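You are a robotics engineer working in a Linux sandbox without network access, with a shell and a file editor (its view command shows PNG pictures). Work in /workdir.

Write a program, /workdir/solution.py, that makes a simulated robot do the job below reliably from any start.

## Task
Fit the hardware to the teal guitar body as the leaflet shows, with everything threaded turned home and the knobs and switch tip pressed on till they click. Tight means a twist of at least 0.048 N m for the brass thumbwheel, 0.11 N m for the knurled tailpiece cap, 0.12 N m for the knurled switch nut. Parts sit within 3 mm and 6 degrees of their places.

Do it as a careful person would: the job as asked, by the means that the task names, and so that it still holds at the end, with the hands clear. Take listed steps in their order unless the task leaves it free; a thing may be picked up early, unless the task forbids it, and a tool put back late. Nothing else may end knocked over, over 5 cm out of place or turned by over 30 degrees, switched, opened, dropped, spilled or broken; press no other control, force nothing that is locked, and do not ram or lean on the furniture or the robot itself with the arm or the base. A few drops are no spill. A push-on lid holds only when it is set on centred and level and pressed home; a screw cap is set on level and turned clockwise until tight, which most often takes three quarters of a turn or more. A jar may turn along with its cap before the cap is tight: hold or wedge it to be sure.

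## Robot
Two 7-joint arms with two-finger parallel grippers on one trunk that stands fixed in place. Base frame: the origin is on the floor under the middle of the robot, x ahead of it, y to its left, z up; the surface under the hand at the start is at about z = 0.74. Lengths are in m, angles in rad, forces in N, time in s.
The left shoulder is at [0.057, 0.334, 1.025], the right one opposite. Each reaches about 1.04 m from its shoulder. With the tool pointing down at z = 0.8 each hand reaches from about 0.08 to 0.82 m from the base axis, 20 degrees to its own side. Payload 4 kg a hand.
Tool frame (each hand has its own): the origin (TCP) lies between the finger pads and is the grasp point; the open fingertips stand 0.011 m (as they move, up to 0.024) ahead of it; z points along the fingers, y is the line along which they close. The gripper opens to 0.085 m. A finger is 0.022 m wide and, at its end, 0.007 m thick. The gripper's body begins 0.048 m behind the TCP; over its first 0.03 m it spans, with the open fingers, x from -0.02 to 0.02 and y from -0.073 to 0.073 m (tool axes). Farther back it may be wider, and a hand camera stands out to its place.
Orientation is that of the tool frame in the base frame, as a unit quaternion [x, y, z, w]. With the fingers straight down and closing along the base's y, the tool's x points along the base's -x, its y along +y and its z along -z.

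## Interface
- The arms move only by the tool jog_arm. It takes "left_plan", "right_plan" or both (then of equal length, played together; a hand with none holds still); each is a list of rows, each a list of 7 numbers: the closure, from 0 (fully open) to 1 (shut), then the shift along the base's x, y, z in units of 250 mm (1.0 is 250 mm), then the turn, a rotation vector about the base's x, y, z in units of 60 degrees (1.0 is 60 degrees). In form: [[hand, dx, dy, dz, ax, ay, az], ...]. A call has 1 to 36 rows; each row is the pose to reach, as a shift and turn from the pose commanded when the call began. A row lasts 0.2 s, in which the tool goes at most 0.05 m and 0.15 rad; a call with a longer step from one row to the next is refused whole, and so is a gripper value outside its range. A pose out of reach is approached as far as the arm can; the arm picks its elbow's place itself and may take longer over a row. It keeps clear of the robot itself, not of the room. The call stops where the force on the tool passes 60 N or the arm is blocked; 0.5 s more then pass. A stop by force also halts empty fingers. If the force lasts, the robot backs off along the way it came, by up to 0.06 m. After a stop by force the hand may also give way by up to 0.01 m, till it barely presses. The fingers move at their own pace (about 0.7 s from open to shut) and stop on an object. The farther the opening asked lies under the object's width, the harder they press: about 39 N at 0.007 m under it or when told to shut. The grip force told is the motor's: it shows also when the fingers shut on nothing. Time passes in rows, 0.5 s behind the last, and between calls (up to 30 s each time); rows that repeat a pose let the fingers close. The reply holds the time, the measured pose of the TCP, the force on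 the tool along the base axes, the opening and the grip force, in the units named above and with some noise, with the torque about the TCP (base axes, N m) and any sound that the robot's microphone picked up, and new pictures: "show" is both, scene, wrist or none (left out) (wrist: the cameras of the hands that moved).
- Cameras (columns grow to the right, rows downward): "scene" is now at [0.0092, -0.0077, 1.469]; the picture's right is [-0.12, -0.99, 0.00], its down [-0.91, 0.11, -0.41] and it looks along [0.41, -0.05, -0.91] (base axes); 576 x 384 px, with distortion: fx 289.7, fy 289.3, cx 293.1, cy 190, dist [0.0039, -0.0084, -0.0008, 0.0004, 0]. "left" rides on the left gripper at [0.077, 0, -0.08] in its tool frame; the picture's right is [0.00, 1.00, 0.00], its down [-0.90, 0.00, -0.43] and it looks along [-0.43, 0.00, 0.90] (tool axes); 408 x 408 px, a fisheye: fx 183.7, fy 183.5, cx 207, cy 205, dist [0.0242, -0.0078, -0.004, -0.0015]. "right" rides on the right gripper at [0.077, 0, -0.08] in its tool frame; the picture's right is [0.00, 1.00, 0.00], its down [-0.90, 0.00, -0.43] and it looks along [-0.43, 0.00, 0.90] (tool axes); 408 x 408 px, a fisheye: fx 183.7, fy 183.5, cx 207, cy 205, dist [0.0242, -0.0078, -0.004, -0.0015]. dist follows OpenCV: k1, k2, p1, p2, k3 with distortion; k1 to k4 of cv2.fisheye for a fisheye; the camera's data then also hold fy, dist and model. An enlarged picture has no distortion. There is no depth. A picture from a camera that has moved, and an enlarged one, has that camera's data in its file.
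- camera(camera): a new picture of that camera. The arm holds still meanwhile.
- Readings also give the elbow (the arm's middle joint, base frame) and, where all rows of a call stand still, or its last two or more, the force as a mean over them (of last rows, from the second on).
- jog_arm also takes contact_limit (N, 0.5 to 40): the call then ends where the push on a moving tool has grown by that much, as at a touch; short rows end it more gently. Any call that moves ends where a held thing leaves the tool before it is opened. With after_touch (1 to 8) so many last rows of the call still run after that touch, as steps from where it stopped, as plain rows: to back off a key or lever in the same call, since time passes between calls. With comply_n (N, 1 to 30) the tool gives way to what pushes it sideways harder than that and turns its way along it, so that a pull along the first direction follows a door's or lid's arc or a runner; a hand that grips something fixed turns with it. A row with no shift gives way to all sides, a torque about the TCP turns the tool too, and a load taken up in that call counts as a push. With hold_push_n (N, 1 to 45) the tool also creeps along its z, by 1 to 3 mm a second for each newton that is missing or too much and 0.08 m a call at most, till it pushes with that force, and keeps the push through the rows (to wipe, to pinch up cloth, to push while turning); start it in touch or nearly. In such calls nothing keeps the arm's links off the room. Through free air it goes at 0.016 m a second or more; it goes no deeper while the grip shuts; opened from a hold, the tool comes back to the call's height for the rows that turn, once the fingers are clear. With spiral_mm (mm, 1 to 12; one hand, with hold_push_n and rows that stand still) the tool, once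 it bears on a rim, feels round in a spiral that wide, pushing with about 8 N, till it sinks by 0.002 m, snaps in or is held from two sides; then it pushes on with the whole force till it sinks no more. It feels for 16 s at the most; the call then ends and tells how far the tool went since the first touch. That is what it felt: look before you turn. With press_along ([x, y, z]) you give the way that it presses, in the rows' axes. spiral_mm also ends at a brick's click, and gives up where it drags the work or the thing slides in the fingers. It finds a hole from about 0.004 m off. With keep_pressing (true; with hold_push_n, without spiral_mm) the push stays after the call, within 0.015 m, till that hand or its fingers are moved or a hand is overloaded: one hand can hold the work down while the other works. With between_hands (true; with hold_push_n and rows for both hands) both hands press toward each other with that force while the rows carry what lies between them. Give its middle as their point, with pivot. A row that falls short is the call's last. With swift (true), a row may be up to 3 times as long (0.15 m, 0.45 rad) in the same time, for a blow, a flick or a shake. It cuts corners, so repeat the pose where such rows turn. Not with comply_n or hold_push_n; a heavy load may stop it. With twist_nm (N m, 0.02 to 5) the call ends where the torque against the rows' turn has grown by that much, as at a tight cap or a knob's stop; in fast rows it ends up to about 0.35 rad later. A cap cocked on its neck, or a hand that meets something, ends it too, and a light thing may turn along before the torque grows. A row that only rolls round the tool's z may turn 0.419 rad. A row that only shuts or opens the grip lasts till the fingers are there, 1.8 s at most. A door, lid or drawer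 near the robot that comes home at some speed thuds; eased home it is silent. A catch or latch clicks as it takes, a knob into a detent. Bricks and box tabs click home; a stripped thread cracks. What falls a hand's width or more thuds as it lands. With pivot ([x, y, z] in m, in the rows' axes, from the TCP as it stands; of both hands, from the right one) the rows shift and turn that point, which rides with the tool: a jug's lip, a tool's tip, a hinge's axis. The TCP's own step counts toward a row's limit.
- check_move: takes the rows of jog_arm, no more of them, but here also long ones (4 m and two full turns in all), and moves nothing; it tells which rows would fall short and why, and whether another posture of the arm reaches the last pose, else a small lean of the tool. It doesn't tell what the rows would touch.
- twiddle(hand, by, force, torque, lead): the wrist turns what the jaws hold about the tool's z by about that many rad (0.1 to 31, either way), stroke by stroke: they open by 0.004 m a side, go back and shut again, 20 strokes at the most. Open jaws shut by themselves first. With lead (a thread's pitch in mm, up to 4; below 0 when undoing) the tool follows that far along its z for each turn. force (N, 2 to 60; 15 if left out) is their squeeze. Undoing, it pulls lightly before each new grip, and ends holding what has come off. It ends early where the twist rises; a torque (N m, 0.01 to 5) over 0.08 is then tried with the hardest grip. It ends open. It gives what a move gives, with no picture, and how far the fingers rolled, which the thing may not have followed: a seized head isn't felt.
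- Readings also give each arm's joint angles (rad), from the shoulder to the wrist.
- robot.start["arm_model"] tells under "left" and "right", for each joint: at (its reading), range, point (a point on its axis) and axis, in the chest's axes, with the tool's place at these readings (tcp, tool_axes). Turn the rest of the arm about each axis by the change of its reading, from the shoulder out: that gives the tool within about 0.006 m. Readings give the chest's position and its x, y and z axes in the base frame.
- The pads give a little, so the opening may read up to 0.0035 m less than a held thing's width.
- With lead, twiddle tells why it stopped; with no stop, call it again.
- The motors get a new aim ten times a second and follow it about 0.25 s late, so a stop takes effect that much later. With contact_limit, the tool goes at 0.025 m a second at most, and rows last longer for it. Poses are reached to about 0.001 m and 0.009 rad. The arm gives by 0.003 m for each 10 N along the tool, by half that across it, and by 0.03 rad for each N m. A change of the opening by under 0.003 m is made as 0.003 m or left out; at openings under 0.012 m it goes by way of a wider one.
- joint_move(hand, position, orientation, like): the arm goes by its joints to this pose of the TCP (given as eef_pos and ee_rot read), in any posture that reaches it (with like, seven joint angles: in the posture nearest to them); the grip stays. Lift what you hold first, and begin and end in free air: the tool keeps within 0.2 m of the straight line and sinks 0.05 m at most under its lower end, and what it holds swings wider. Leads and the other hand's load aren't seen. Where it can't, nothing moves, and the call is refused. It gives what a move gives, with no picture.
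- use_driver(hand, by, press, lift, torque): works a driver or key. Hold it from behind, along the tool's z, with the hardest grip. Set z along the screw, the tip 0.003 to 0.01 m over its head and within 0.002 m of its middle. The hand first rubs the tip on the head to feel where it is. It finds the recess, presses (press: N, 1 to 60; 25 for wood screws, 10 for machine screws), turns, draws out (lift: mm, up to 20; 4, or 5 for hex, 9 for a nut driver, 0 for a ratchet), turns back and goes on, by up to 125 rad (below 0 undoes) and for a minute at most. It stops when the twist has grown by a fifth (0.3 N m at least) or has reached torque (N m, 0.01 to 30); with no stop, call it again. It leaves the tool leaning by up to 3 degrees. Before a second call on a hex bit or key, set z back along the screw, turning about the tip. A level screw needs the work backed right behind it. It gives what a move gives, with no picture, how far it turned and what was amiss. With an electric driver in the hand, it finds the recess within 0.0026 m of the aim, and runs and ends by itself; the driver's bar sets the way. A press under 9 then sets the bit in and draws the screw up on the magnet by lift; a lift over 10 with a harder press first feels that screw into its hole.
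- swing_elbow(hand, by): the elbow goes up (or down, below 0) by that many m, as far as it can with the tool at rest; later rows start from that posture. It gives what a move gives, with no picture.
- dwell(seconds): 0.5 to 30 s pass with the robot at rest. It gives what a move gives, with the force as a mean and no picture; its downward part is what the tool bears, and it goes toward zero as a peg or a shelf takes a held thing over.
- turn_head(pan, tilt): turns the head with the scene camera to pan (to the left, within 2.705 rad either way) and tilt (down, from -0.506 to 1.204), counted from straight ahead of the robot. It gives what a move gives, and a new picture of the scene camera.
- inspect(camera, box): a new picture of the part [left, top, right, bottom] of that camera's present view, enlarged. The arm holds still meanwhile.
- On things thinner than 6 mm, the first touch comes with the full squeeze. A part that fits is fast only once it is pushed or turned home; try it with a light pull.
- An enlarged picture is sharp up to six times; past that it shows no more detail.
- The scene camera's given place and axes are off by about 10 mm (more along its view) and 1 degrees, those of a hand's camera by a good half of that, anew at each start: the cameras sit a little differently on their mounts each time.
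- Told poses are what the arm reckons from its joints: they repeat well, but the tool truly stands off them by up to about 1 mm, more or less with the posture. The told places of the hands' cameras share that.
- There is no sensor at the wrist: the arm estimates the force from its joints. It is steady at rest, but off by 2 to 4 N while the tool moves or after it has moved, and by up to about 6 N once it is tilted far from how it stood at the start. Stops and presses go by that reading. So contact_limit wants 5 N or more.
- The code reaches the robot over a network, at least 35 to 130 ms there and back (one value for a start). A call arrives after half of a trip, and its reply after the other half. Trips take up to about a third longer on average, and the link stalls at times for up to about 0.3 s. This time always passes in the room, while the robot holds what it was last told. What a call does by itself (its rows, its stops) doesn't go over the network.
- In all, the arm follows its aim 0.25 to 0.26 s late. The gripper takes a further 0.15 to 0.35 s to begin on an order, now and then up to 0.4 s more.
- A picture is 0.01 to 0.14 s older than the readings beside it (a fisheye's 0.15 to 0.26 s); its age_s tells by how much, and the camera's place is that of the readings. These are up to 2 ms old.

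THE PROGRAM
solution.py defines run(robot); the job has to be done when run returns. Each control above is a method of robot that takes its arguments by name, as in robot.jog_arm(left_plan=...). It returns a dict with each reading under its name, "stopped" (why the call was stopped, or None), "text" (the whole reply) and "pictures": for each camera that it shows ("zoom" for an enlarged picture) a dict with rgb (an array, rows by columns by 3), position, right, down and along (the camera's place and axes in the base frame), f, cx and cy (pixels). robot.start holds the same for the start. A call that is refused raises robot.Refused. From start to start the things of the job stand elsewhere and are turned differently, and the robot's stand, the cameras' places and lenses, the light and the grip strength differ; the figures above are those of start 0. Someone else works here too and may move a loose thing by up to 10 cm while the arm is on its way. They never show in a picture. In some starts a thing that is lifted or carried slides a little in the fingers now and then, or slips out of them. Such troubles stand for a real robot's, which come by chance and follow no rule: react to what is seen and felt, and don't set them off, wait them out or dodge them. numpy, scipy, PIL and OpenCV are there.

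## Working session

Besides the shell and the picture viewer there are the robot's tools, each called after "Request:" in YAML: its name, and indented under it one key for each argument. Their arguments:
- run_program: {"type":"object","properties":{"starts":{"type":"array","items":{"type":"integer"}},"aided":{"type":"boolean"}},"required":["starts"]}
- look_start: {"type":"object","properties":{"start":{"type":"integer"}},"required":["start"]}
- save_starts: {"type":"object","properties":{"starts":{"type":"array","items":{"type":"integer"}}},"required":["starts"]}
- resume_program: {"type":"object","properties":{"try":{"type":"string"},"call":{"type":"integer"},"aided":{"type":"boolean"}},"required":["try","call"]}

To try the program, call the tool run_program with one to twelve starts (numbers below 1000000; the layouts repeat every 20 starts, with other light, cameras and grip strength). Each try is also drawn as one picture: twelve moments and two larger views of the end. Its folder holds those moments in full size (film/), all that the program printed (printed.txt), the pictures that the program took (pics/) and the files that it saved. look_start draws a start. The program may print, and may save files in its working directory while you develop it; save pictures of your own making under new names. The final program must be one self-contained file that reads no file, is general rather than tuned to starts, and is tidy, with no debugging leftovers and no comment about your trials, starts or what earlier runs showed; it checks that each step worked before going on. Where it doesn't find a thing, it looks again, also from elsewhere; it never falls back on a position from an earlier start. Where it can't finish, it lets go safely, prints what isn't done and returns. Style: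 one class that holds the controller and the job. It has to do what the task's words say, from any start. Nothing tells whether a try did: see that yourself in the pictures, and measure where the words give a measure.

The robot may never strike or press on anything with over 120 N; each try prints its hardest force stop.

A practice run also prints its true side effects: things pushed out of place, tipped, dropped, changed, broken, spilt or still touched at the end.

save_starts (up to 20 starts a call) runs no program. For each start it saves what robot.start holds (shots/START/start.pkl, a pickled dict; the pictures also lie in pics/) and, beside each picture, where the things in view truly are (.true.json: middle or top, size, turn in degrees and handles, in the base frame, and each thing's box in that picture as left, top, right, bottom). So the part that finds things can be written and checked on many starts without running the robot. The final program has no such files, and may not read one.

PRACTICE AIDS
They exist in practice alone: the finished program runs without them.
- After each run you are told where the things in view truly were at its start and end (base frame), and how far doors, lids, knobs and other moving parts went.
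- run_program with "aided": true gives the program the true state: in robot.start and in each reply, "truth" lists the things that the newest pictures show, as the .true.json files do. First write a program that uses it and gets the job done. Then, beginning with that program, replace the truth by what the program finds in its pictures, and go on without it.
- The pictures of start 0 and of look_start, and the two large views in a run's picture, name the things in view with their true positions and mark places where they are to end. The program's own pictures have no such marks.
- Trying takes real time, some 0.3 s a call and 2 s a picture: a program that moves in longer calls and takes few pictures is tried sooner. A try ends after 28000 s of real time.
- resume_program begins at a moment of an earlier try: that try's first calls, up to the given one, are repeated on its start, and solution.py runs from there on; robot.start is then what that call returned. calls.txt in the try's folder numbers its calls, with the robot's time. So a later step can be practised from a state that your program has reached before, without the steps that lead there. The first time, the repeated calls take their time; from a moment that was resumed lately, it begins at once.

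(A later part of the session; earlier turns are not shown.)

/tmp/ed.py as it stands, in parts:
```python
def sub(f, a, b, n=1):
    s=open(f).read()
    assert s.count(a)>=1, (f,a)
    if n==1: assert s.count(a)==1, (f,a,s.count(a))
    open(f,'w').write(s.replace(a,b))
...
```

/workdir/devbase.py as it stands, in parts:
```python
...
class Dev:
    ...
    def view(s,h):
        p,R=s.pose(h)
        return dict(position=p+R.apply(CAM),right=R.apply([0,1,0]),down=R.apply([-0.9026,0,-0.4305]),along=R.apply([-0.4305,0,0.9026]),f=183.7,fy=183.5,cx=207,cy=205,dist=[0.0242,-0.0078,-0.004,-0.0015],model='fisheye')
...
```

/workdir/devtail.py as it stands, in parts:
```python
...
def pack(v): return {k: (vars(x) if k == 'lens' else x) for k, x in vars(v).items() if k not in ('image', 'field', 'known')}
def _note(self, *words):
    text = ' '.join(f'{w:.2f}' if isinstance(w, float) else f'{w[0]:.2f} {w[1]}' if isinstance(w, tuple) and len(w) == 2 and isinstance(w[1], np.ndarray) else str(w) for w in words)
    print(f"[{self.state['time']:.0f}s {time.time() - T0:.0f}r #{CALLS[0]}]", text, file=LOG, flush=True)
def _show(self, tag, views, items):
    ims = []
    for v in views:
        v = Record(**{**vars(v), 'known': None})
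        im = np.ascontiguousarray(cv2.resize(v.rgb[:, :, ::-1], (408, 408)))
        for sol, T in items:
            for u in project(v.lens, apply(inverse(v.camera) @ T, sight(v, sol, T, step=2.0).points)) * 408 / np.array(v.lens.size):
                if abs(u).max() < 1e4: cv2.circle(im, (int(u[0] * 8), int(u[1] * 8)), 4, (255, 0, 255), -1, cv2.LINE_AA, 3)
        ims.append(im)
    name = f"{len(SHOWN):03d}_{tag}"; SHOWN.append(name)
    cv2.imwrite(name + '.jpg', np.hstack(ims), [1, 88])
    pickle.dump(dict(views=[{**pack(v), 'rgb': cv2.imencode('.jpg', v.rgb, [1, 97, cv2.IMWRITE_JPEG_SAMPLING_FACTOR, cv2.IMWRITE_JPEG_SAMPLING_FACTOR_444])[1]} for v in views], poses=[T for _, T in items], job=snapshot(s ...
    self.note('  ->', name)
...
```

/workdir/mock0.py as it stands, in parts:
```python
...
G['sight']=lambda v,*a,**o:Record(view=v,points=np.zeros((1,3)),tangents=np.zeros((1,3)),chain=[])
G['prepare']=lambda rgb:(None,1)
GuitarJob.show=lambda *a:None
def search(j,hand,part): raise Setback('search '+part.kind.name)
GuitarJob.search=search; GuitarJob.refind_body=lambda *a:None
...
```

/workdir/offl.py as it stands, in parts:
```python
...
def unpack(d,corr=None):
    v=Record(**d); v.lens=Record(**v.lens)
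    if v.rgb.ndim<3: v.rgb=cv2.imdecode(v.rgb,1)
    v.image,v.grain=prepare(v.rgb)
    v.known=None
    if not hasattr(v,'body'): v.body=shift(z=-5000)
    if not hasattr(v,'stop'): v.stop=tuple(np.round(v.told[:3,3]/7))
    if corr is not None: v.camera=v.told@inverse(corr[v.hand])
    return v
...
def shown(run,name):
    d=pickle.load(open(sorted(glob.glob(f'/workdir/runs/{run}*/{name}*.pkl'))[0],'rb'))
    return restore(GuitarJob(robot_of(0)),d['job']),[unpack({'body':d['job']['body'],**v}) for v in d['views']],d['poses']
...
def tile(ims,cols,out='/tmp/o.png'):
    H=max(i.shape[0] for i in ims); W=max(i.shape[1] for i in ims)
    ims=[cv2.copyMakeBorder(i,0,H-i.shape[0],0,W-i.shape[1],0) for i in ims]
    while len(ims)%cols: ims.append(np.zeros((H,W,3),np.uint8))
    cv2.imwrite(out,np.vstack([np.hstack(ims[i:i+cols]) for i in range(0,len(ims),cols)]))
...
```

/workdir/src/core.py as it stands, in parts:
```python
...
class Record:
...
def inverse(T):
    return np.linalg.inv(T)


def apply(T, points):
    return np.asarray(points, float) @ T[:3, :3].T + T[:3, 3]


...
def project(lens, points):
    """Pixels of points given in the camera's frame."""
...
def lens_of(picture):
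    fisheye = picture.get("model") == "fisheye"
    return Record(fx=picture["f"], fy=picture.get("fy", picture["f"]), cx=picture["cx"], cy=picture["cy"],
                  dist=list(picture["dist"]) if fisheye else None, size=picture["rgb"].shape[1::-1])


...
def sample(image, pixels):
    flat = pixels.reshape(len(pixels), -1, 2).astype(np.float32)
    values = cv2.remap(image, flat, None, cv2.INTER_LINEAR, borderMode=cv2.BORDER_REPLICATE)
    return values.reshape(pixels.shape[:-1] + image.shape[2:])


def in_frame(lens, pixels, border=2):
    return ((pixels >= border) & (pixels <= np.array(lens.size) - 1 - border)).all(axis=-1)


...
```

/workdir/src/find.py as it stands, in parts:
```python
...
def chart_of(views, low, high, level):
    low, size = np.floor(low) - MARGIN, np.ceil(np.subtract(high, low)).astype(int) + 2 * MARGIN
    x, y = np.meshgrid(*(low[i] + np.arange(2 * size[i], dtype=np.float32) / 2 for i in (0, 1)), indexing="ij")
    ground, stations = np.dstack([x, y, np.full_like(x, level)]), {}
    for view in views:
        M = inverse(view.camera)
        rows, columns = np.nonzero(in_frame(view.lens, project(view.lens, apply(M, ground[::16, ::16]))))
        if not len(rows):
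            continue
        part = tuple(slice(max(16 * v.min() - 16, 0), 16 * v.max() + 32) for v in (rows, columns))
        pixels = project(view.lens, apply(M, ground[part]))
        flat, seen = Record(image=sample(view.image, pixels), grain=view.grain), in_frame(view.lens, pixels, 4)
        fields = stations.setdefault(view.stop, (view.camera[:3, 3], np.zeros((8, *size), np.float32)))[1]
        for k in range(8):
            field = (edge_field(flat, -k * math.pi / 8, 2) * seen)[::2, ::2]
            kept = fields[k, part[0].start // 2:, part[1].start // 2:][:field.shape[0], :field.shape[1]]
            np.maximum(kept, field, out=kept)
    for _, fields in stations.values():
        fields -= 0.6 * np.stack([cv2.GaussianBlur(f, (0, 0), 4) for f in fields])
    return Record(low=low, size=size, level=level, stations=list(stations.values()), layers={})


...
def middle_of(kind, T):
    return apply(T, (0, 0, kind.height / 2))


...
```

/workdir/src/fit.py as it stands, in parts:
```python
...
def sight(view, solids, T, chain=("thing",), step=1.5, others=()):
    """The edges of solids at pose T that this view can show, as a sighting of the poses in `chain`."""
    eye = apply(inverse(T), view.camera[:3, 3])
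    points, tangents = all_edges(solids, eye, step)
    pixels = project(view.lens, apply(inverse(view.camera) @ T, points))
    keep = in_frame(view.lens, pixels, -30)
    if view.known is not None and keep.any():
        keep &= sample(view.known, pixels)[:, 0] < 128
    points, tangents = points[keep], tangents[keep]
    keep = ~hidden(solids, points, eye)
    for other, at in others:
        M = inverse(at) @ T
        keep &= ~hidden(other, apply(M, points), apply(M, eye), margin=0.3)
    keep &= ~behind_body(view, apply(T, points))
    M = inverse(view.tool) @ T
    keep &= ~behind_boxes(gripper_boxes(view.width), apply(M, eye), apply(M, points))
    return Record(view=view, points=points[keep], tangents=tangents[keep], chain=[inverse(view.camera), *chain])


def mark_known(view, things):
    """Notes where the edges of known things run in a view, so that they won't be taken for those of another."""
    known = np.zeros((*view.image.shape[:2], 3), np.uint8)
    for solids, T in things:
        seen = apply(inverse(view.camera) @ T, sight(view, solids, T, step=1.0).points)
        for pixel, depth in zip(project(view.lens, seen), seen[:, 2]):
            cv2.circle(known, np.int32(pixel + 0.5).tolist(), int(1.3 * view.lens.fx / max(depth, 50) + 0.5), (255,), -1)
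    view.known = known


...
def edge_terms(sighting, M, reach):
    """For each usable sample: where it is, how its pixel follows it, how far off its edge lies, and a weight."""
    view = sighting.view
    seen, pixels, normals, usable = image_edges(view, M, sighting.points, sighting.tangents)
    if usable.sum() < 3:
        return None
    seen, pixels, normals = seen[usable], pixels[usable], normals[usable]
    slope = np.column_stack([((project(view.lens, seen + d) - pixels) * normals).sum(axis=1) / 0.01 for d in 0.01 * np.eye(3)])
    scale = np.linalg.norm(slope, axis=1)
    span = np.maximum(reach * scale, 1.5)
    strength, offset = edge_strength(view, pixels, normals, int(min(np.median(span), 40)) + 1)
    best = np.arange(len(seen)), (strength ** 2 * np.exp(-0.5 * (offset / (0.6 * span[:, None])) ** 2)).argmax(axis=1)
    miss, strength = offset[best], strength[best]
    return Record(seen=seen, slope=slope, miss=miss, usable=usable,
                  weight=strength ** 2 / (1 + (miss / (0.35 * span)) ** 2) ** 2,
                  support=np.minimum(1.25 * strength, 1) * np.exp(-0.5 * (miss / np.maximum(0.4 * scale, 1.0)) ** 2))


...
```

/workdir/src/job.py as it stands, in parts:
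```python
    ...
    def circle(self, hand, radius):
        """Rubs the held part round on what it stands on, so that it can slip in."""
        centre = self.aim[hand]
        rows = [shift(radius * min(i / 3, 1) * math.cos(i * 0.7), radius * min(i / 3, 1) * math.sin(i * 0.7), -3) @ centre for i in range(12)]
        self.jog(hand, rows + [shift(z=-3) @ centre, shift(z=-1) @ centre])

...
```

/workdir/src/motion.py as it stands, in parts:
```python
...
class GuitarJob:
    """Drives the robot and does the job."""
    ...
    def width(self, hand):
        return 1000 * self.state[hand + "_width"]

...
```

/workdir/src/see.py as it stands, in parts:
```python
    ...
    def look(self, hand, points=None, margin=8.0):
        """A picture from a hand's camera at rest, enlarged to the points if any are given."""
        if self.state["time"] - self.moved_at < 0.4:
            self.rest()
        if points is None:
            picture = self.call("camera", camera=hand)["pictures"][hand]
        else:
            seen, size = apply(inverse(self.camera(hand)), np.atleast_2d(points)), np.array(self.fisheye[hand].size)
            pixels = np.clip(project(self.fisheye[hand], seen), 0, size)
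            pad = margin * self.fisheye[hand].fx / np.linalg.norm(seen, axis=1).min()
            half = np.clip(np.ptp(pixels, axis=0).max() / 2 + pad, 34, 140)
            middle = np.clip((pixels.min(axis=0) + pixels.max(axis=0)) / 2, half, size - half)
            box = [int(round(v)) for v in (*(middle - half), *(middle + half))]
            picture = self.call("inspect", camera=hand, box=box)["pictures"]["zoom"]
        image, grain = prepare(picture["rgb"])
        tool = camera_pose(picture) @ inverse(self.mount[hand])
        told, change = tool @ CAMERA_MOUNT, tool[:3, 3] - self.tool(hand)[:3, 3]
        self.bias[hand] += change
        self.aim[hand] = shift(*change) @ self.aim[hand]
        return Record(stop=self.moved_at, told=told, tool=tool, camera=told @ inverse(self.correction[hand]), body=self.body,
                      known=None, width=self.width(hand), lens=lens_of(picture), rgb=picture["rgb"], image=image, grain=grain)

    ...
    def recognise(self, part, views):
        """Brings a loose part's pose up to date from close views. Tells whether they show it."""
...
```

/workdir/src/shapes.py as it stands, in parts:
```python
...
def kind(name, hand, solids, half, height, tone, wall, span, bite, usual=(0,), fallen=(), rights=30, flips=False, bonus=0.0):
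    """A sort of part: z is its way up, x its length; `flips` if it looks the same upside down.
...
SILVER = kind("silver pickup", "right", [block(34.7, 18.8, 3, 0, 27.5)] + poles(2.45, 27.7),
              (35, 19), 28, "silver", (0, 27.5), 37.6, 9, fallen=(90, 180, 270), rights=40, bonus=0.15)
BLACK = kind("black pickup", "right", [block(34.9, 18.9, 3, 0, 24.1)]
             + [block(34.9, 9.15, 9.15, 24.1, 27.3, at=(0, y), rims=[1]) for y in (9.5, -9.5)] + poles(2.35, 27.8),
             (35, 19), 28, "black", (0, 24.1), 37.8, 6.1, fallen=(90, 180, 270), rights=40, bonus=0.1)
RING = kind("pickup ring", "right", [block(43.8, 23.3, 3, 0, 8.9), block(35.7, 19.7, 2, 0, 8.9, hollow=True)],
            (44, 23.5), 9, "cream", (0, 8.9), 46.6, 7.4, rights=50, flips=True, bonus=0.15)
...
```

```bash
cd /workdir && ls runs | tail -15 && ls runs/033_start28 | head -80 && grep -n -E "examined|found|INJECT|RESULT|SETBACK|->" runs/033_start28/log.txt | sed -n 20,110p | cut -c1-220
```

```text
032_start64
032_start65
032_start66
033_start20
033_start21
033_start22
033_start23
033_start24
033_start25
033_start26
033_start27
033_start28
033_start29
033_start30
033_start31
000_stock.jpg
000_stock.pkl
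001_stock.jpg
001_stock.pkl
002_target.jpg
002_target.pkl
003_examine.jpg
003_examine.pkl
004_hover.jpg
004_hover.pkl
005_held.jpg
005_held.pkl
006_target.jpg
006_target.pkl
007_check.jpg
007_check.pkl
008_target.jpg
008_target.pkl
009_examine.jpg
009_examine.pkl
010_hover.jpg
010_hover.pkl
011_search.jpg
011_search.pkl
012_target.jpg
012_target.pkl
013_examine.jpg
013_examine.pkl
014_hover.jpg
014_hover.pkl
015_held.jpg
015_held.pkl
016_target.jpg
016_target.pkl
017_check.jpg
017_check.pkl
018_target.jpg
018_target.pkl
019_examine.jpg
019_examine.pkl
020_hover.jpg
020_hover.pkl
021_search.jpg
021_search.pkl
022_search.jpg
022_search.pkl
023_search.jpg
023_search.pkl
024_search.jpg
024_search.pkl
025_search.jpg
025_search.pkl
026_examine.jpg
026_examine.pkl
027_hover.jpg
027_hover.pkl
028_target.jpg
028_target.pkl
029_examine.jpg
029_examine.pkl
030_hover.jpg
030_hover.pkl
031_held.jpg
031_held.pkl
032_target.jpg
032_target.pkl
033_check.jpg
033_check.pkl
034_target.jpg
034_target.pkl
035_examine.jpg
035_examine.pkl
036_hover.jpg
036_hover.pkl
037_search.jpg
037_search.pkl
038_search.jpg
038_search.pkl
039_examine.jpg
039_examine.pkl
24:[113s 408r #100] found foam pad [ 506.69 -291.69  752.97] tilt 0.00 fit 0.78 effort 0
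25:[113s 408r #100] found switch tip [ 425.76 -377.68  756.  ] tilt 0.00 fit 0.70 effort 0
26:[113s 411r #100]   -> 001_stock
29:[145s 427r #106]   -> 002_target
30:[153s 444r #112] examined foam pad [ 474.06 -437.05  752.86] [-0.46 -0.41 -0.32] tilt 0.00 fit 0.87 colour 0.00
31:[153s 444r #112]   -> 003_examine
33:[158s 450r #115]   -> 004_hover
36:[170s 461r #121]   -> 005_held
38:[170s 462r #121]   -> 006_target
42:[178s 469r #128]   -> 007_check
43:[178s 469r #128] RESULT 0 foam pad plain True attempts 1 secs 65.50
46:[185s 477r #134]   -> 008_target
47:[191s 491r #140] examined foam pad [ 506.45 -292.08  752.73] [-0.24 -0.39 -0.25] tilt 0.00 fit 0.90 colour 0.00
48:[191s 491r #140]   -> 009_examine
50:[196s 497r #143]   -> 010_hover
52:[201s 501r #146] INJECT foam pad row 6 of 13 at [ -23.9  -143.5    24.51]
53:[205s 504r #148] SETBACK injected drop 
54:[217s 524r #160] found foam pad [ 541.19 -178.32  789.14] tilt 0.00 fit 0.81 effort 1
55:[217s 524r #160]   -> 011_search
57:[226s 533r #166]   -> 012_target
58:[232s 543r #172] examined foam pad [ 541.35 -178.68  788.16] [ 0.16 -0.36 -0.98] tilt 0.00 fit 0.86 colour 0.00
59:[232s 543r #172]   -> 013_examine
61:[237s 549r #175]   -> 014_hover
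64:[245s 557r #181]   -> 015_held
66:[245s 559r #181]   -> 016_target
70:[254s 566r #188]   -> 017_check
71:[254s 566r #188] RESULT 1 foam pad drop True attempts 2 secs 75.30
74:[260s 574r #194]   -> 018_target
75:[270s 603r #200] examined black pickup [ 547.82 -509.07  753.37] [ 0.42  0.52 -0.05] tilt 0.00 fit 0.80 colour 0.19
76:[270s 603r #200]   -> 019_examine
78:[279s 611r #203]   -> 020_hover
80:[284s 615r #206] INJECT black pickup row 11 of 26 at [  -7.56 -240.2    25.12]
81:[288s 618r #208] SETBACK injected drop 
82:[302s 923r #220]   -> 021_search
83:[342s 1390r #238]   -> 022_search
84:[384s 1448r #262]   -> 023_search
85:[407s 1496r #286]   -> 024_search
86:[433s 1531r #310] found black pickup [ 534.66 -227.26  758.63] tilt 90.00 fit 0.71 effort 1
87:[433s 1531r #310]   -> 025_search
88:[455s 1554r #316] examined black pickup [ 535.   -227.38  758.16] [ 0.33 -0.12 -0.46] tilt 90.00 fit 0.73 colour 0.00
89:[455s 1554r #316]   -> 026_examine
91:[467s 1562r #319]   -> 027_hover
98:[506s 1598r #337]   -> 028_target
99:[514s 1613r #343] examined black pickup [ 536.05 -410.46  761.5 ] [-4.51  8.87  0.32] tilt 0.00 fit 0.86 colour 0.00
100:[514s 1613r #343]   -> 029_examine
102:[523s 1622r #346]   -> 030_hover
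105:[534s 1638r #352]   -> 031_held
107:[534s 1639r #352]   -> 032_target
111:[547s 1649r #359]   -> 033_check
112:[547s 1649r #359] RESULT 2 black pickup drop True attempts 3 secs 292.80
115:[553s 1658r #365]   -> 034_target
116:[561s 1674r #371] examined silver pickup [ 590.49 -307.16  760.85] [-0.43  0.67 -0.68] tilt 0.00 fit 0.75 colour 0.00
117:[561s 1674r #371]   -> 035_examine
119:[569s 1680r #374]   -> 036_hover
121:[574s 1684r #377] INJECT silver pickup row 3 of 14 at [  15.58 -219.36   32.85]
122:[577s 1688r #379] SETBACK injected drop 
123:[592s 1954r #391]   -> 037_search
124:[632s 2013r #409] found silver pickup [ 682.21 -296.4   753.79] tilt 180.00 fit 0.60 effort 1
125:[632s 2013r #409]   -> 038_search
126:[654s 2034r #415] examined silver pickup [ 691.86 -300.7   754.09] [ 9.65 -4.3   0.3 ] tilt 171.43 fit 0.61 colour 0.00
127:[654s 2034r #415]   -> 039_examine
128:[654s 2034r #415] SETBACK the silver pickup isn't where it was expected 
129:[673s 2294r #426]   -> 040_search
130:[713s 2354r #444] found silver pickup [ 681.85 -295.86  753.57] tilt 180.00 fit 0.61 effort 1
131:[713s 2355r #444]   -> 041_search
132:[736s 2375r #450] examined silver pickup [ 690.16 -300.19  750.07] [ 8.31 -4.33 -3.49] tilt 180.00 fit 0.62 colour 0.00
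133:[736s 2375r #450]   -> 042_examine
135:[753s 2385r #454]   -> 043_hover
136:[753s 2385r #454] SETBACK the silver pickup has moved 
137:[763s 2398r #462] examined silver pickup [ 688.65 -300.74  747.85] [-1.51 -0.55 -2.22] tilt 173.86 fit 0.71 colour 0.00
138:[763s 2398r #462]   -> 044_examine
140:[776s 2406r #466]   -> 045_hover
142:[780s 2407r #468] SETBACK the silver pickup was missed 
143:[794s 2435r #480] found silver pickup [ 689.59 -300.36  762.43] tilt 180.00 fit 0.52 effort 1
144:[794s 2435r #480]   -> 046_search
145:[813s 2456r #486] examined silver pickup [ 689.42 -300.59  752.79] [-0.17 -0.22 -9.64] tilt 174.67 fit 0.74 colour 0.00
146:[813s 2456r #486]   -> 047_examine
148:[822s 2463r #489]   -> 048_hover
150:[826s 2465r #491] SETBACK the silver pickup was missed 
151:[840s 2484r #503] found silver pickup [ 683.56 -302.36  763.41] tilt 93.09 fit 0.68 effort 1
152:[840s 2484r #503]   -> 049_search
153:[853s 2502r #509] examined silver pickup [ 679.42 -309.9   764.53] [-4.13 -7.53  1.11] tilt 98.45 fit 0.53 colour 0.00
154:[853s 2502r #509]   -> 050_examine
155:[853s 2502r #509] SETBACK the silver pickup isn't where it was expected 
156:[872s 2528r #520] found silver pickup [ 683.5  -302.35  763.04] tilt 93.04 fit 0.67 effort 1
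157:[872s 2528r #520]   -> 051_search
158:[886s 2555r #526] examined silver pickup [ 682.48 -300.74  758.79] [-1.02  1.61 -4.26] tilt 93.16 fit 0.69 colour 0.00
159:[886s 2555r #526]   -> 052_examine
161:[897s 2563r #529]   -> 053_hover
162:[897s 2563r #529] SETBACK the silver pickup has moved 
163:[913s 2585r #539] examined silver pickup [ 683.36 -303.05  763.4 ] [ 0.88 -2.31  4.61] tilt 100.27 fit 0.55 colour 0.00
```

```bash
cd /workdir && sed -i "s/^GuitarJob.show=lambda \*a:None/GuitarJob.show=lambda *a:None; GuitarJob.rule_out_known=lambda *a:None/" mock0.py && python3 mock0.py 3 2>&1 | tail -12 | cut -c1-250; nproc; cat > /tmp/t4.py <<'EOF'
exec(open('/workdir/offl.py').read())
GuitarJob.show=lambda *a:None
for name in ('039','042','044','047','052','026','029','035'):
    j,views,poses=shown('033_start28',name)
    k=SILVER if name not in('026','029') else BLACK
    part=[p for p in j.parts if p.kind is k][0]
    part.pose=poses[0]; part.searches=0
    t=time.time(); ok=j.recognise(part,views); print(name,ok,part.fit,time.time()-t)
EOF
sed -i 's/^def _note/def _note/' devtail.py; cat > /tmp/pre.py <<'EOF'
EOF
python3 - <<'EOF'
s=open('/tmp/t4.py').read().replace("GuitarJob.show=lambda *a:None","GuitarJob.show=lambda *a:None\nGuitarJob.note=lambda s,*w:print('   ',*w)")
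open('/tmp/t4.py','w').write(s)
EOF
python3 /tmp/t4.py
```

```text
Setback: the switch tip didn't go on.
Setback: the switch tip didn't go on.
Setback: the switch tip didn't go on.
Setback: the switch tip didn't go on.
Setback: the switch tip didn't go on.
Setback: the switch tip didn't go on.
Setback: the switch tip didn't go on.
Setback: the switch tip didn't go on.
Setback: the switch tip didn't go on.
Setback: the switch tip didn't go on.
Not done: switch tip.
START 3 calls 2898 pics 373 sim 4527 cpu 219 plan 1.6 []
2
    examined silver pickup [ 690.54 -302.4   752.87] [-1.31 -1.7  -1.22] tilt 179.99987868300076 fit 0.49314610550007026 colour 0.0
039 False 0.49314610550007026 4.38615083694458
    examined silver pickup [ 688.41 -301.95  755.94] [-1.74 -1.76  5.87] tilt 172.77632242179982 fit 0.4973927564057548 colour 0.0
042 False 0.4973927564057548 3.2788820266723633
    examined silver pickup [ 688.52 -298.77  759.46] [-0.13  1.97 11.61] tilt 167.54464125911093 fit 0.8193305807404846 colour 0.0
044 True 0.8193305807404846 2.6775875091552734
    examined silver pickup [ 689.36 -300.64  752.77] [-0.07 -0.06 -0.03] tilt 174.67558719995102 fit 0.8784114754996564 colour 0.0
047 True 0.8784114754996564 2.174952268600464
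    examined silver pickup [ 681.55 -301.42  758.84] [-0.93 -0.68  0.06] tilt 90.00004601238595 fit 0.49378498675374133 colour 0.0
052 False 0.49378498675374133 3.651561737060547
    examined black pickup [ 535.04 -227.42  758.26] [ 0.05 -0.04  0.1 ] tilt 90.00002521290727 fit 0.7525313644348033 colour 0.0
026 True 0.7525313644348033 3.8426589965820312
    examined black pickup [ 536.05 -410.46  761.5 ] [-0.  0.  0.] tilt 0.0020631089941261496 fit 0.8544091259745358 colour 0.0
029 True 0.8544091259745358 5.94780707359314
    examined silver pickup [ 590.48 -307.16  760.85] [-0.01 -0.    0.01] tilt 0.0005078173590521776 fit 0.7522833721542308 colour 0.0
035 True 0.7522833721542308 4.23708176612854
```

```bash
cd /workdir && cat > /tmp/t5.py <<'EOF'
exec(open('/workdir/offl.py').read())
GuitarJob.show=lambda *a:None
GuitarJob.note=lambda s,*w:print('   ',*w)
ims=[]
for name in ('039','044','047'):
    j,views,poses=shown('033_start28',name)
    part=[p for p in j.parts if p.kind is SILVER][0]
    part.pose=poses[0]; part.searches=0
    print([ (p.kind.name,middle_of(p.kind,p.pose)) for p in j.parts if p.kind is RING])
    ok=j.recognise(part,views)
    T=part.pose if ok else poses[0]
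    for v in views:
        im=cv2.resize(v.rgb[:,:,::-1],(408,408)); m=cv2.resize(v.known[...,0],(408,408))>128
        im[m]=im[m]*0.6+np.array([0,100,0])
        s=sight(v,SILVER.solids,T)
        print(len(s.points))
        for u in project(v.lens,apply(inverse(v.camera)@T,s.points))*408/np.array(v.lens.size): cv2.circle(im,(int(u[0]),int(u[1])),1,(255,0,255),-1)
        ims.append(im)
tile(ims[0::2]+ims[1::2],3)
EOF
python3 /tmp/t5.py
```

```text
[('pickup ring', array([ 700.55, -436.14,  750.94])), ('pickup ring', array([ 688.63, -301.02,  751.17]))]
    examined silver pickup [ 690.54 -302.4   752.87] [-1.31 -1.7  -1.22] tilt 179.99987868300076 fit 0.49314610550007026 colour 0.0
94
56
[('pickup ring', array([ 700.55, -436.14,  750.94])), ('pickup ring', array([ 688.63, -301.02,  751.17]))]
    examined silver pickup [ 688.52 -298.77  759.46] [-0.13  1.97 11.61] tilt 167.54464125911093 fit 0.8193305807404846 colour 0.0
86
68
[('pickup ring', array([ 700.55, -436.14,  750.94])), ('pickup ring', array([ 688.63, -301.02,  751.17]))]
    examined silver pickup [ 689.36 -300.64  752.77] [-0.07 -0.06 -0.03] tilt 174.67558719995102 fit 0.8784114754996564 colour 0.0
46
171
```

View /tmp/o.png

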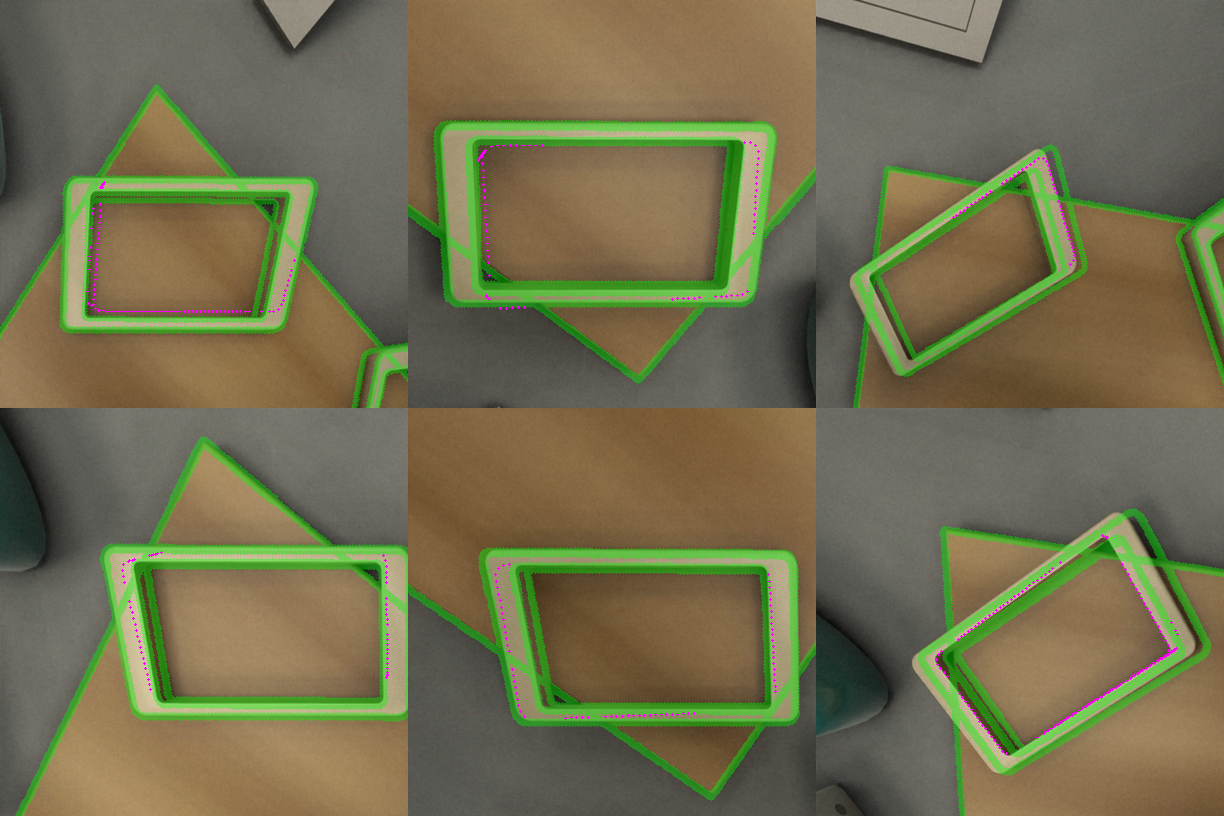

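```bash
cd /workdir && cat ed.py && cat > /tmp/p4.py <<'EOF'
exec(open('/workdir/ed.py').read())
sub(FIT,'''    if view.known is not None and keep.any():
        keep &= sample(view.known, pixels)[:, 0] < 128
''','')
sub(FIT,'''    known = np.zeros((*view.image.shape[:2], 3), np.uint8)
''','')
sub(FIT,'''            cv2.circle(known, np.int32(pixel + 0.5).tolist(), int(1.3 * view.lens.fx / max(depth, 50) + 0.5), (255,), -1)
    view.known = known
''','''            cv2.circle(view.known, np.int32(pixel + 0.5).tolist(), int(1.3 * view.lens.fx / max(depth, 50) + 0.5), 1, -1)
''')
sub(FIT,'''    miss, strength = offset[best], strength[best]
''','''    miss, strength = offset[best], np.minimum(strength[best], 1 - 0.68 * sample(view.known, pixels + offset[best][:, None] * normals))
''')
sub(F,'''        flat, seen = Record(image=sample(view.image, pixels), grain=view.grain), in_frame(view.lens, pixels, 4)
''','''        flat = Record(image=sample(view.image, pixels), grain=view.grain)
        seen = in_frame(view.lens, pixels, 4) * (1 - 0.6 * sample(view.known, pixels))
''')
sub(S,'''                      known=None, width=self.width(hand), lens=lens_of(picture), rgb=picture["rgb"], image=image, grain=grain)''',
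'''                      width=self.width(hand), lens=lens_of(picture), rgb=picture["rgb"], image=image, grain=grain,
                      known=np.zeros(image.shape[:2], np.float32))''')
sub('/workdir/offl.py','    v.known=None\n','    v.known=np.zeros(v.image.shape[:2],np.float32)\n')
sub('/workdir/devtail.py',"        v = Record(**{**vars(v), 'known': None})\n",'')
sub('/workdir/mock0.py',"G['prepare']=lambda rgb:(None,1)","G['prepare']=lambda rgb:(np.zeros((4,4,3)),1)")
EOF
python3 /tmp/p4.py && python3 /tmp/t4.py
```

```text
def sub(f, a, b, n=1):
    s=open(f).read()
    assert s.count(a)>=1, (f,a)
    if n==1: assert s.count(a)==1, (f,a,s.count(a))
    open(f,'w').write(s.replace(a,b))
C='/workdir/src/core.py'; M='/workdir/src/motion.py'; S='/workdir/src/see.py'; G='/workdir/src/grasp.py'; J='/workdir/src/job.py'; F='/workdir/src/find.py'; H='/workdir/src/shapes.py'; FIT='/workdir/src/fit.py'
    examined silver pickup [ 691.02 -301.14  753.28] [-0.84 -0.44 -0.81] tilt 6.0780049333834446e-05 fit 0.17901683132309912 colour 0.0
039 False 0.17901683132309912 3.16459321975708
    examined silver pickup [ 689.71 -300.19  761.75] [-0.45  0.   11.68] tilt 6.0165302245080544e-05 fit 0.18223501951192292 colour 0.0
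042 False 0.18223501951192292 3.1318166255950928
    examined silver pickup [ 687.88 -300.94  753.26] [-0.77 -0.2   5.41] tilt 2.2829466680348277e-05 fit 0.1681501893411475 colour 0.0
044 False 0.1681501893411475 2.343142032623291
    examined silver pickup [ 689.35 -300.65  752.77] [-0.07 -0.06 -0.02] tilt 174.6839465934618 fit 0.6245916478245819 colour 0.0
047 True 0.6245916478245819 4.25258469581604
    examined silver pickup [ 681.61 -301.37  758.82] [-0.87 -0.63  0.03] tilt 90.00011934793558 fit 0.43742504100871626 colour 0.0
052 False 0.43742504100871626 3.6003482341766357
    examined black pickup [ 535.05 -227.42  758.25] [ 0.05 -0.04  0.09] tilt 90.00004160305356 fit 0.7387682476976574 colour 0.0
026 True 0.7387682476976574 5.654709100723267
    examined black pickup [ 536.05 -410.46  761.5 ] [-0.  0.  0.] tilt 0.0020631089941261496 fit 0.8544091259745358 colour 0.0
029 True 0.8544091259745358 5.479748964309692
    examined silver pickup [ 590.48 -307.16  760.85] [-0.01 -0.    0.01] tilt 0.0005078173590521776 fit 0.7522833721542308 colour 0.0
035 True 0.7522833721542308 3.9229557514190674
```

```bash
cd /workdir && cat exp13.py; echo ------; cat exp12.py; echo -----; cat exp11.py; grep -n -E "RESULT|INJECT" runs/033_start23/log.txt | cut -c1-150
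```

```text
def run(robot):
    j=GuitarJob(robot)
    hand='left'
    print('start',j.state[hand+'_joint angles'])
    for k,spot in enumerate(((450,270,1040),(400,300,1060),(450,270,1040))):
        spot=np.array(spot,float)
        o=Rotation.from_matrix(upright(spot, easy_yaw(hand, spot))[:3,:3]).as_quat()
        try:
            j.act('joint_move',hand=hand,position=(spot/1000).tolist(),orientation=o.tolist(),like=[0,0.35,0,1.6,0,1.25,0])
            print(k,j.state['time'],j.state[hand+'_joint angles'],j.state['text'][-200:])
        except Setback as e: print(k,e)
------
def sag(j,hand):
    reach=to_wrist(hand,j.tool(hand)); stretch=norm(reach)
    along=(stretch**2+UPPER_ARM**2-FOREARM**2)/(2*stretch)
    top=SHOULDER[hand][2]+(along*reach[2]+math.sqrt(max(UPPER_ARM**2-along**2,0))*norm(reach[:2]))/stretch
    return top-1000*j.state[hand+'_elbow'][2]
def tell(j,h,w):
    print(w,'t',round(j.state['time']),'elbow',(1000*np.array(j.state[h+'_elbow'])).round(),'sag',round(sag(j,h)),'q',j.state[h+'_joint angles'],'miss',(j.tool(h)[:3,3]-j.aim[h][:3,3]).round(1),round(norm(turn_of(j.tool(h)@inverse(j.aim[h]))),3))

def run(robot):
    j=seeded(robot); j.park('right'); j.park('left')
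    for h,p0,yaw0,p,yaw,tip in (('right',(480,-210,860),-1.05,(521,-218,860),2.09,(0,-1.19,0)),('right',(480,-210,860),0.34,(521,-218,860),2.09,(0,-1.19,0)),('left',(480,400,860),1.8,(596,497,860),-1.31,(0,-1.19,0)),('left',(480,400,860),1.0,(565,283,860),-2.36,(0.84,0,0))):
      for mode in (0,1):
        j.take_turn(h)
        try:
            j.travel(h,upright(p0,yaw0,0.21)); tell(j,h,'start')
            if mode: j.move(h,upright(p,yaw,0),pace=0.5); tell(j,h,' turned')
            j.move(h,placed(spin(z=yaw)@pose(turn=np.array(tip))@DOWN,p),pace=0.5); tell(j,h,f' leant {mode}')
            if sag(j,h)>50:
                j.state=j.call('swing_elbow',hand=h,by=(sag(j,h)-15)/1000); tell(j,h,'   swung'); 
        except Setback as e: print('SETBACK',e)
        j.cramped.add(h)
-----
# (seat, [where to drop it instead of inserting])
PLANS={0:[(13,[('board',-100,60),('body',90,-30),('table',20,-230)])],
       1:[(13,[('table',-60,-200),('body',-70,-20),('board',20,80)])],
       3:[(0,[]),(1,[]),(2,[]),(3,[]),(4,[]),(5,[]),(13,[('body',66,-50),('body',0,-57),('body',0,-135)])],
       5:[(13,[('table',60,-185),('body',0,190),('body',100,100)])],
       6:[(13,[]),(14,[('flip',),('body',0,-135)]),(19,[('body',10,-125),('table',0,-175)])],
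       2:[(19,[]),(8,[]),(10,[]),(11,[])],
       7:[(12,[]),(8,[]),(10,[]),(11,[])],
       4:[(6,[('flip',)]),(10,[]),(11,[])],
       9:[(10,[]),(11,[]),(7,[('flip',)])],
       16:[(10,[]),(11,[]),(12,[('table',100,190)])],
       15:[(17,[]),(18,[]),(19,[('table',-80,-170),('body',60,60)])],
       12:[(13,[('table',-120,-240),('body',-110,-100),('board',-130,-30)])]}
DROPS=[]
_insert=GuitarJob.insert
def insert(j,hand,seat,entry):
    if not DROPS: return _insert(j,hand,seat,entry)
    d=DROPS.pop(0); p=j.held[hand]; j.note('INJECT',d)
    if d[0]=='flip':
        p.in_hand,p.sided=righted(p.kind,p.in_hand),True
        def tumble():
            if p.pose is None and j.held[hand] is None: j.search(hand,p)
            if j.held[hand] is None: j.pick(hand,p)
            j.set_down(hand); j.take_turn(hand); j.locate(p,j.views_round(hand,outline_of(p.kind,p.pose),0,14),9)
        j.note('FLIPPED',j.persist(hand,tumble,lambda:p.pose is not None and tilt_of(p.pose)<0.1,6)); p.sided=False
        raise Setback('injected flip')
    spot={'board':apply(j.boards[hand],(*d[1:],8)),'body':apply(j.body,(*d[1:],0)),'table':j.body[:3,3]+(*d[1:],-44)}[d[0]]
    goal=within_reach(hand,j.raised(hand,shift(*(spot-middle_of(p.kind,j.aim[hand]@p.in_hand)))@j.aim[hand],6,2),10)
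    j.carry(hand,goal); j.open_to(hand,p.span+8)
    j.robot.jog_arm(**{hand+'_plan':[[j.closure[hand],0,0,0,0,0,0]]})
    raise Setback('injected drop')
GuitarJob.insert=insert
def run(robot):
    j=seeded(robot); j.park('right'); j.park('left')
    for item,drops in PLANS[j.s]:
        seat=j.seats[item]; h=seat.kind.hand; DROPS[:]=drops
        j.note('=====',seat.kind.name,item,drops)
        ok=j.persist(h,lambda:j.fit(h,seat),lambda:seat.done,6+4*len(drops))
        print(seat.kind.name,ok)
        if not ok: j.persist(h,lambda:j.recover(h),lambda:True,1)
    for hand in sorted(j.working): j.park(hand)
35:[155s 447r #118] INJECT foam pad row 18 of 23 at [ -8.66 -19.41  24.5 ]
59:[223s 523r #171] RESULT 0 foam pad drop True attempts 3 secs 115.80
76:[262s 569r #199] RESULT 1 foam pad plain True attempts 1 secs 38.90
85:[293s 624r #217] INJECT black pickup row 8 of 25 at [  21.39 -299.54   25.52]
104:[364s 739r #259] RESULT 2 black pickup drop True attempts 2 secs 101.60
121:[405s 797r #287] RESULT 3 silver pickup plain True attempts 1 secs 41.20
136:[434s 842r #308] INJECT pickup ring row 0 of 2 at [ 0.51 30.12 20.5 ]
142:[448s 850r #319] RESULT 4 pickup ring drop True attempts 2 secs 43.10
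152:[470s 876r #337] INJECT pickup ring row 10 of 24 at [  81.15 -280.9    -2.44]
173:[529s 946r #379] RESULT 5 pickup ring drop True attempts 2 secs 81.00
199:[654s 1063r #419] RESULT 6 thumbwheel plain True attempts 1 secs 124.80
227:[783s 1173r #464] RESULT 7 thumbwheel plain True attempts 1 secs 129.40
237:[810s 1207r #483] INJECT tailpiece row 12 of 14 at [ -0.  129.3  41. ]
243:[824s 1217r #494] RESULT 8 tailpiece drop True attempts 2 secs 40.50
252:[848s 1244r #512] INJECT saddle bridge row 5 of 17 at [ 36.68 267.86  14.97]
343:[1320s 2016r #751] RESULT 9 saddle bridge drop False attempts 14 secs 496.10
369:[1443s 2172r #792] RESULT 10 tailpiece cap plain True attempts 1 secs 120.00
395:[1563s 2299r #831] RESULT 11 tailpiece cap plain True attempts 1 secs 119.70
412:[1598s 2340r #859] RESULT 12 jack plate plain True attempts 1 secs 35.60
429:[1637s 2381r #888] RESULT 13 switch washer plain True attempts 1 secs 38.90
442:[1664s 2408r #909] INJECT switch nut row 0 of 5 at [-92.13 -60.78  28.76]
459:[1812s 2552r #934] RESULT 14 switch nut drop True attempts 2 secs 174.70
479:[1860s 2601r #968] RESULT 15 amber knob plain True attempts 1 secs 48.30
488:[1883s 2628r #986] INJECT amber knob row 2 of 10 at [-107.56  199.88   23.27]
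511:[1953s 2711r #1035] RESULT 16 amber knob drop True attempts 2 secs 92.80
531:[1999s 2759r #1068] RESULT 17 black knob plain True attempts 1 secs 45.70
552:[2049s 2805r #1102] RESULT 18 black knob plain True attempts 1 secs 50.50
561:[2080s 2832r #1121] INJECT switch tip row 12 of 16 at [-96.93 -90.94  45.12]
588:[2159s 2922r #1178] RESULT 19 switch tip drop True attempts 3 secs 109.90
```

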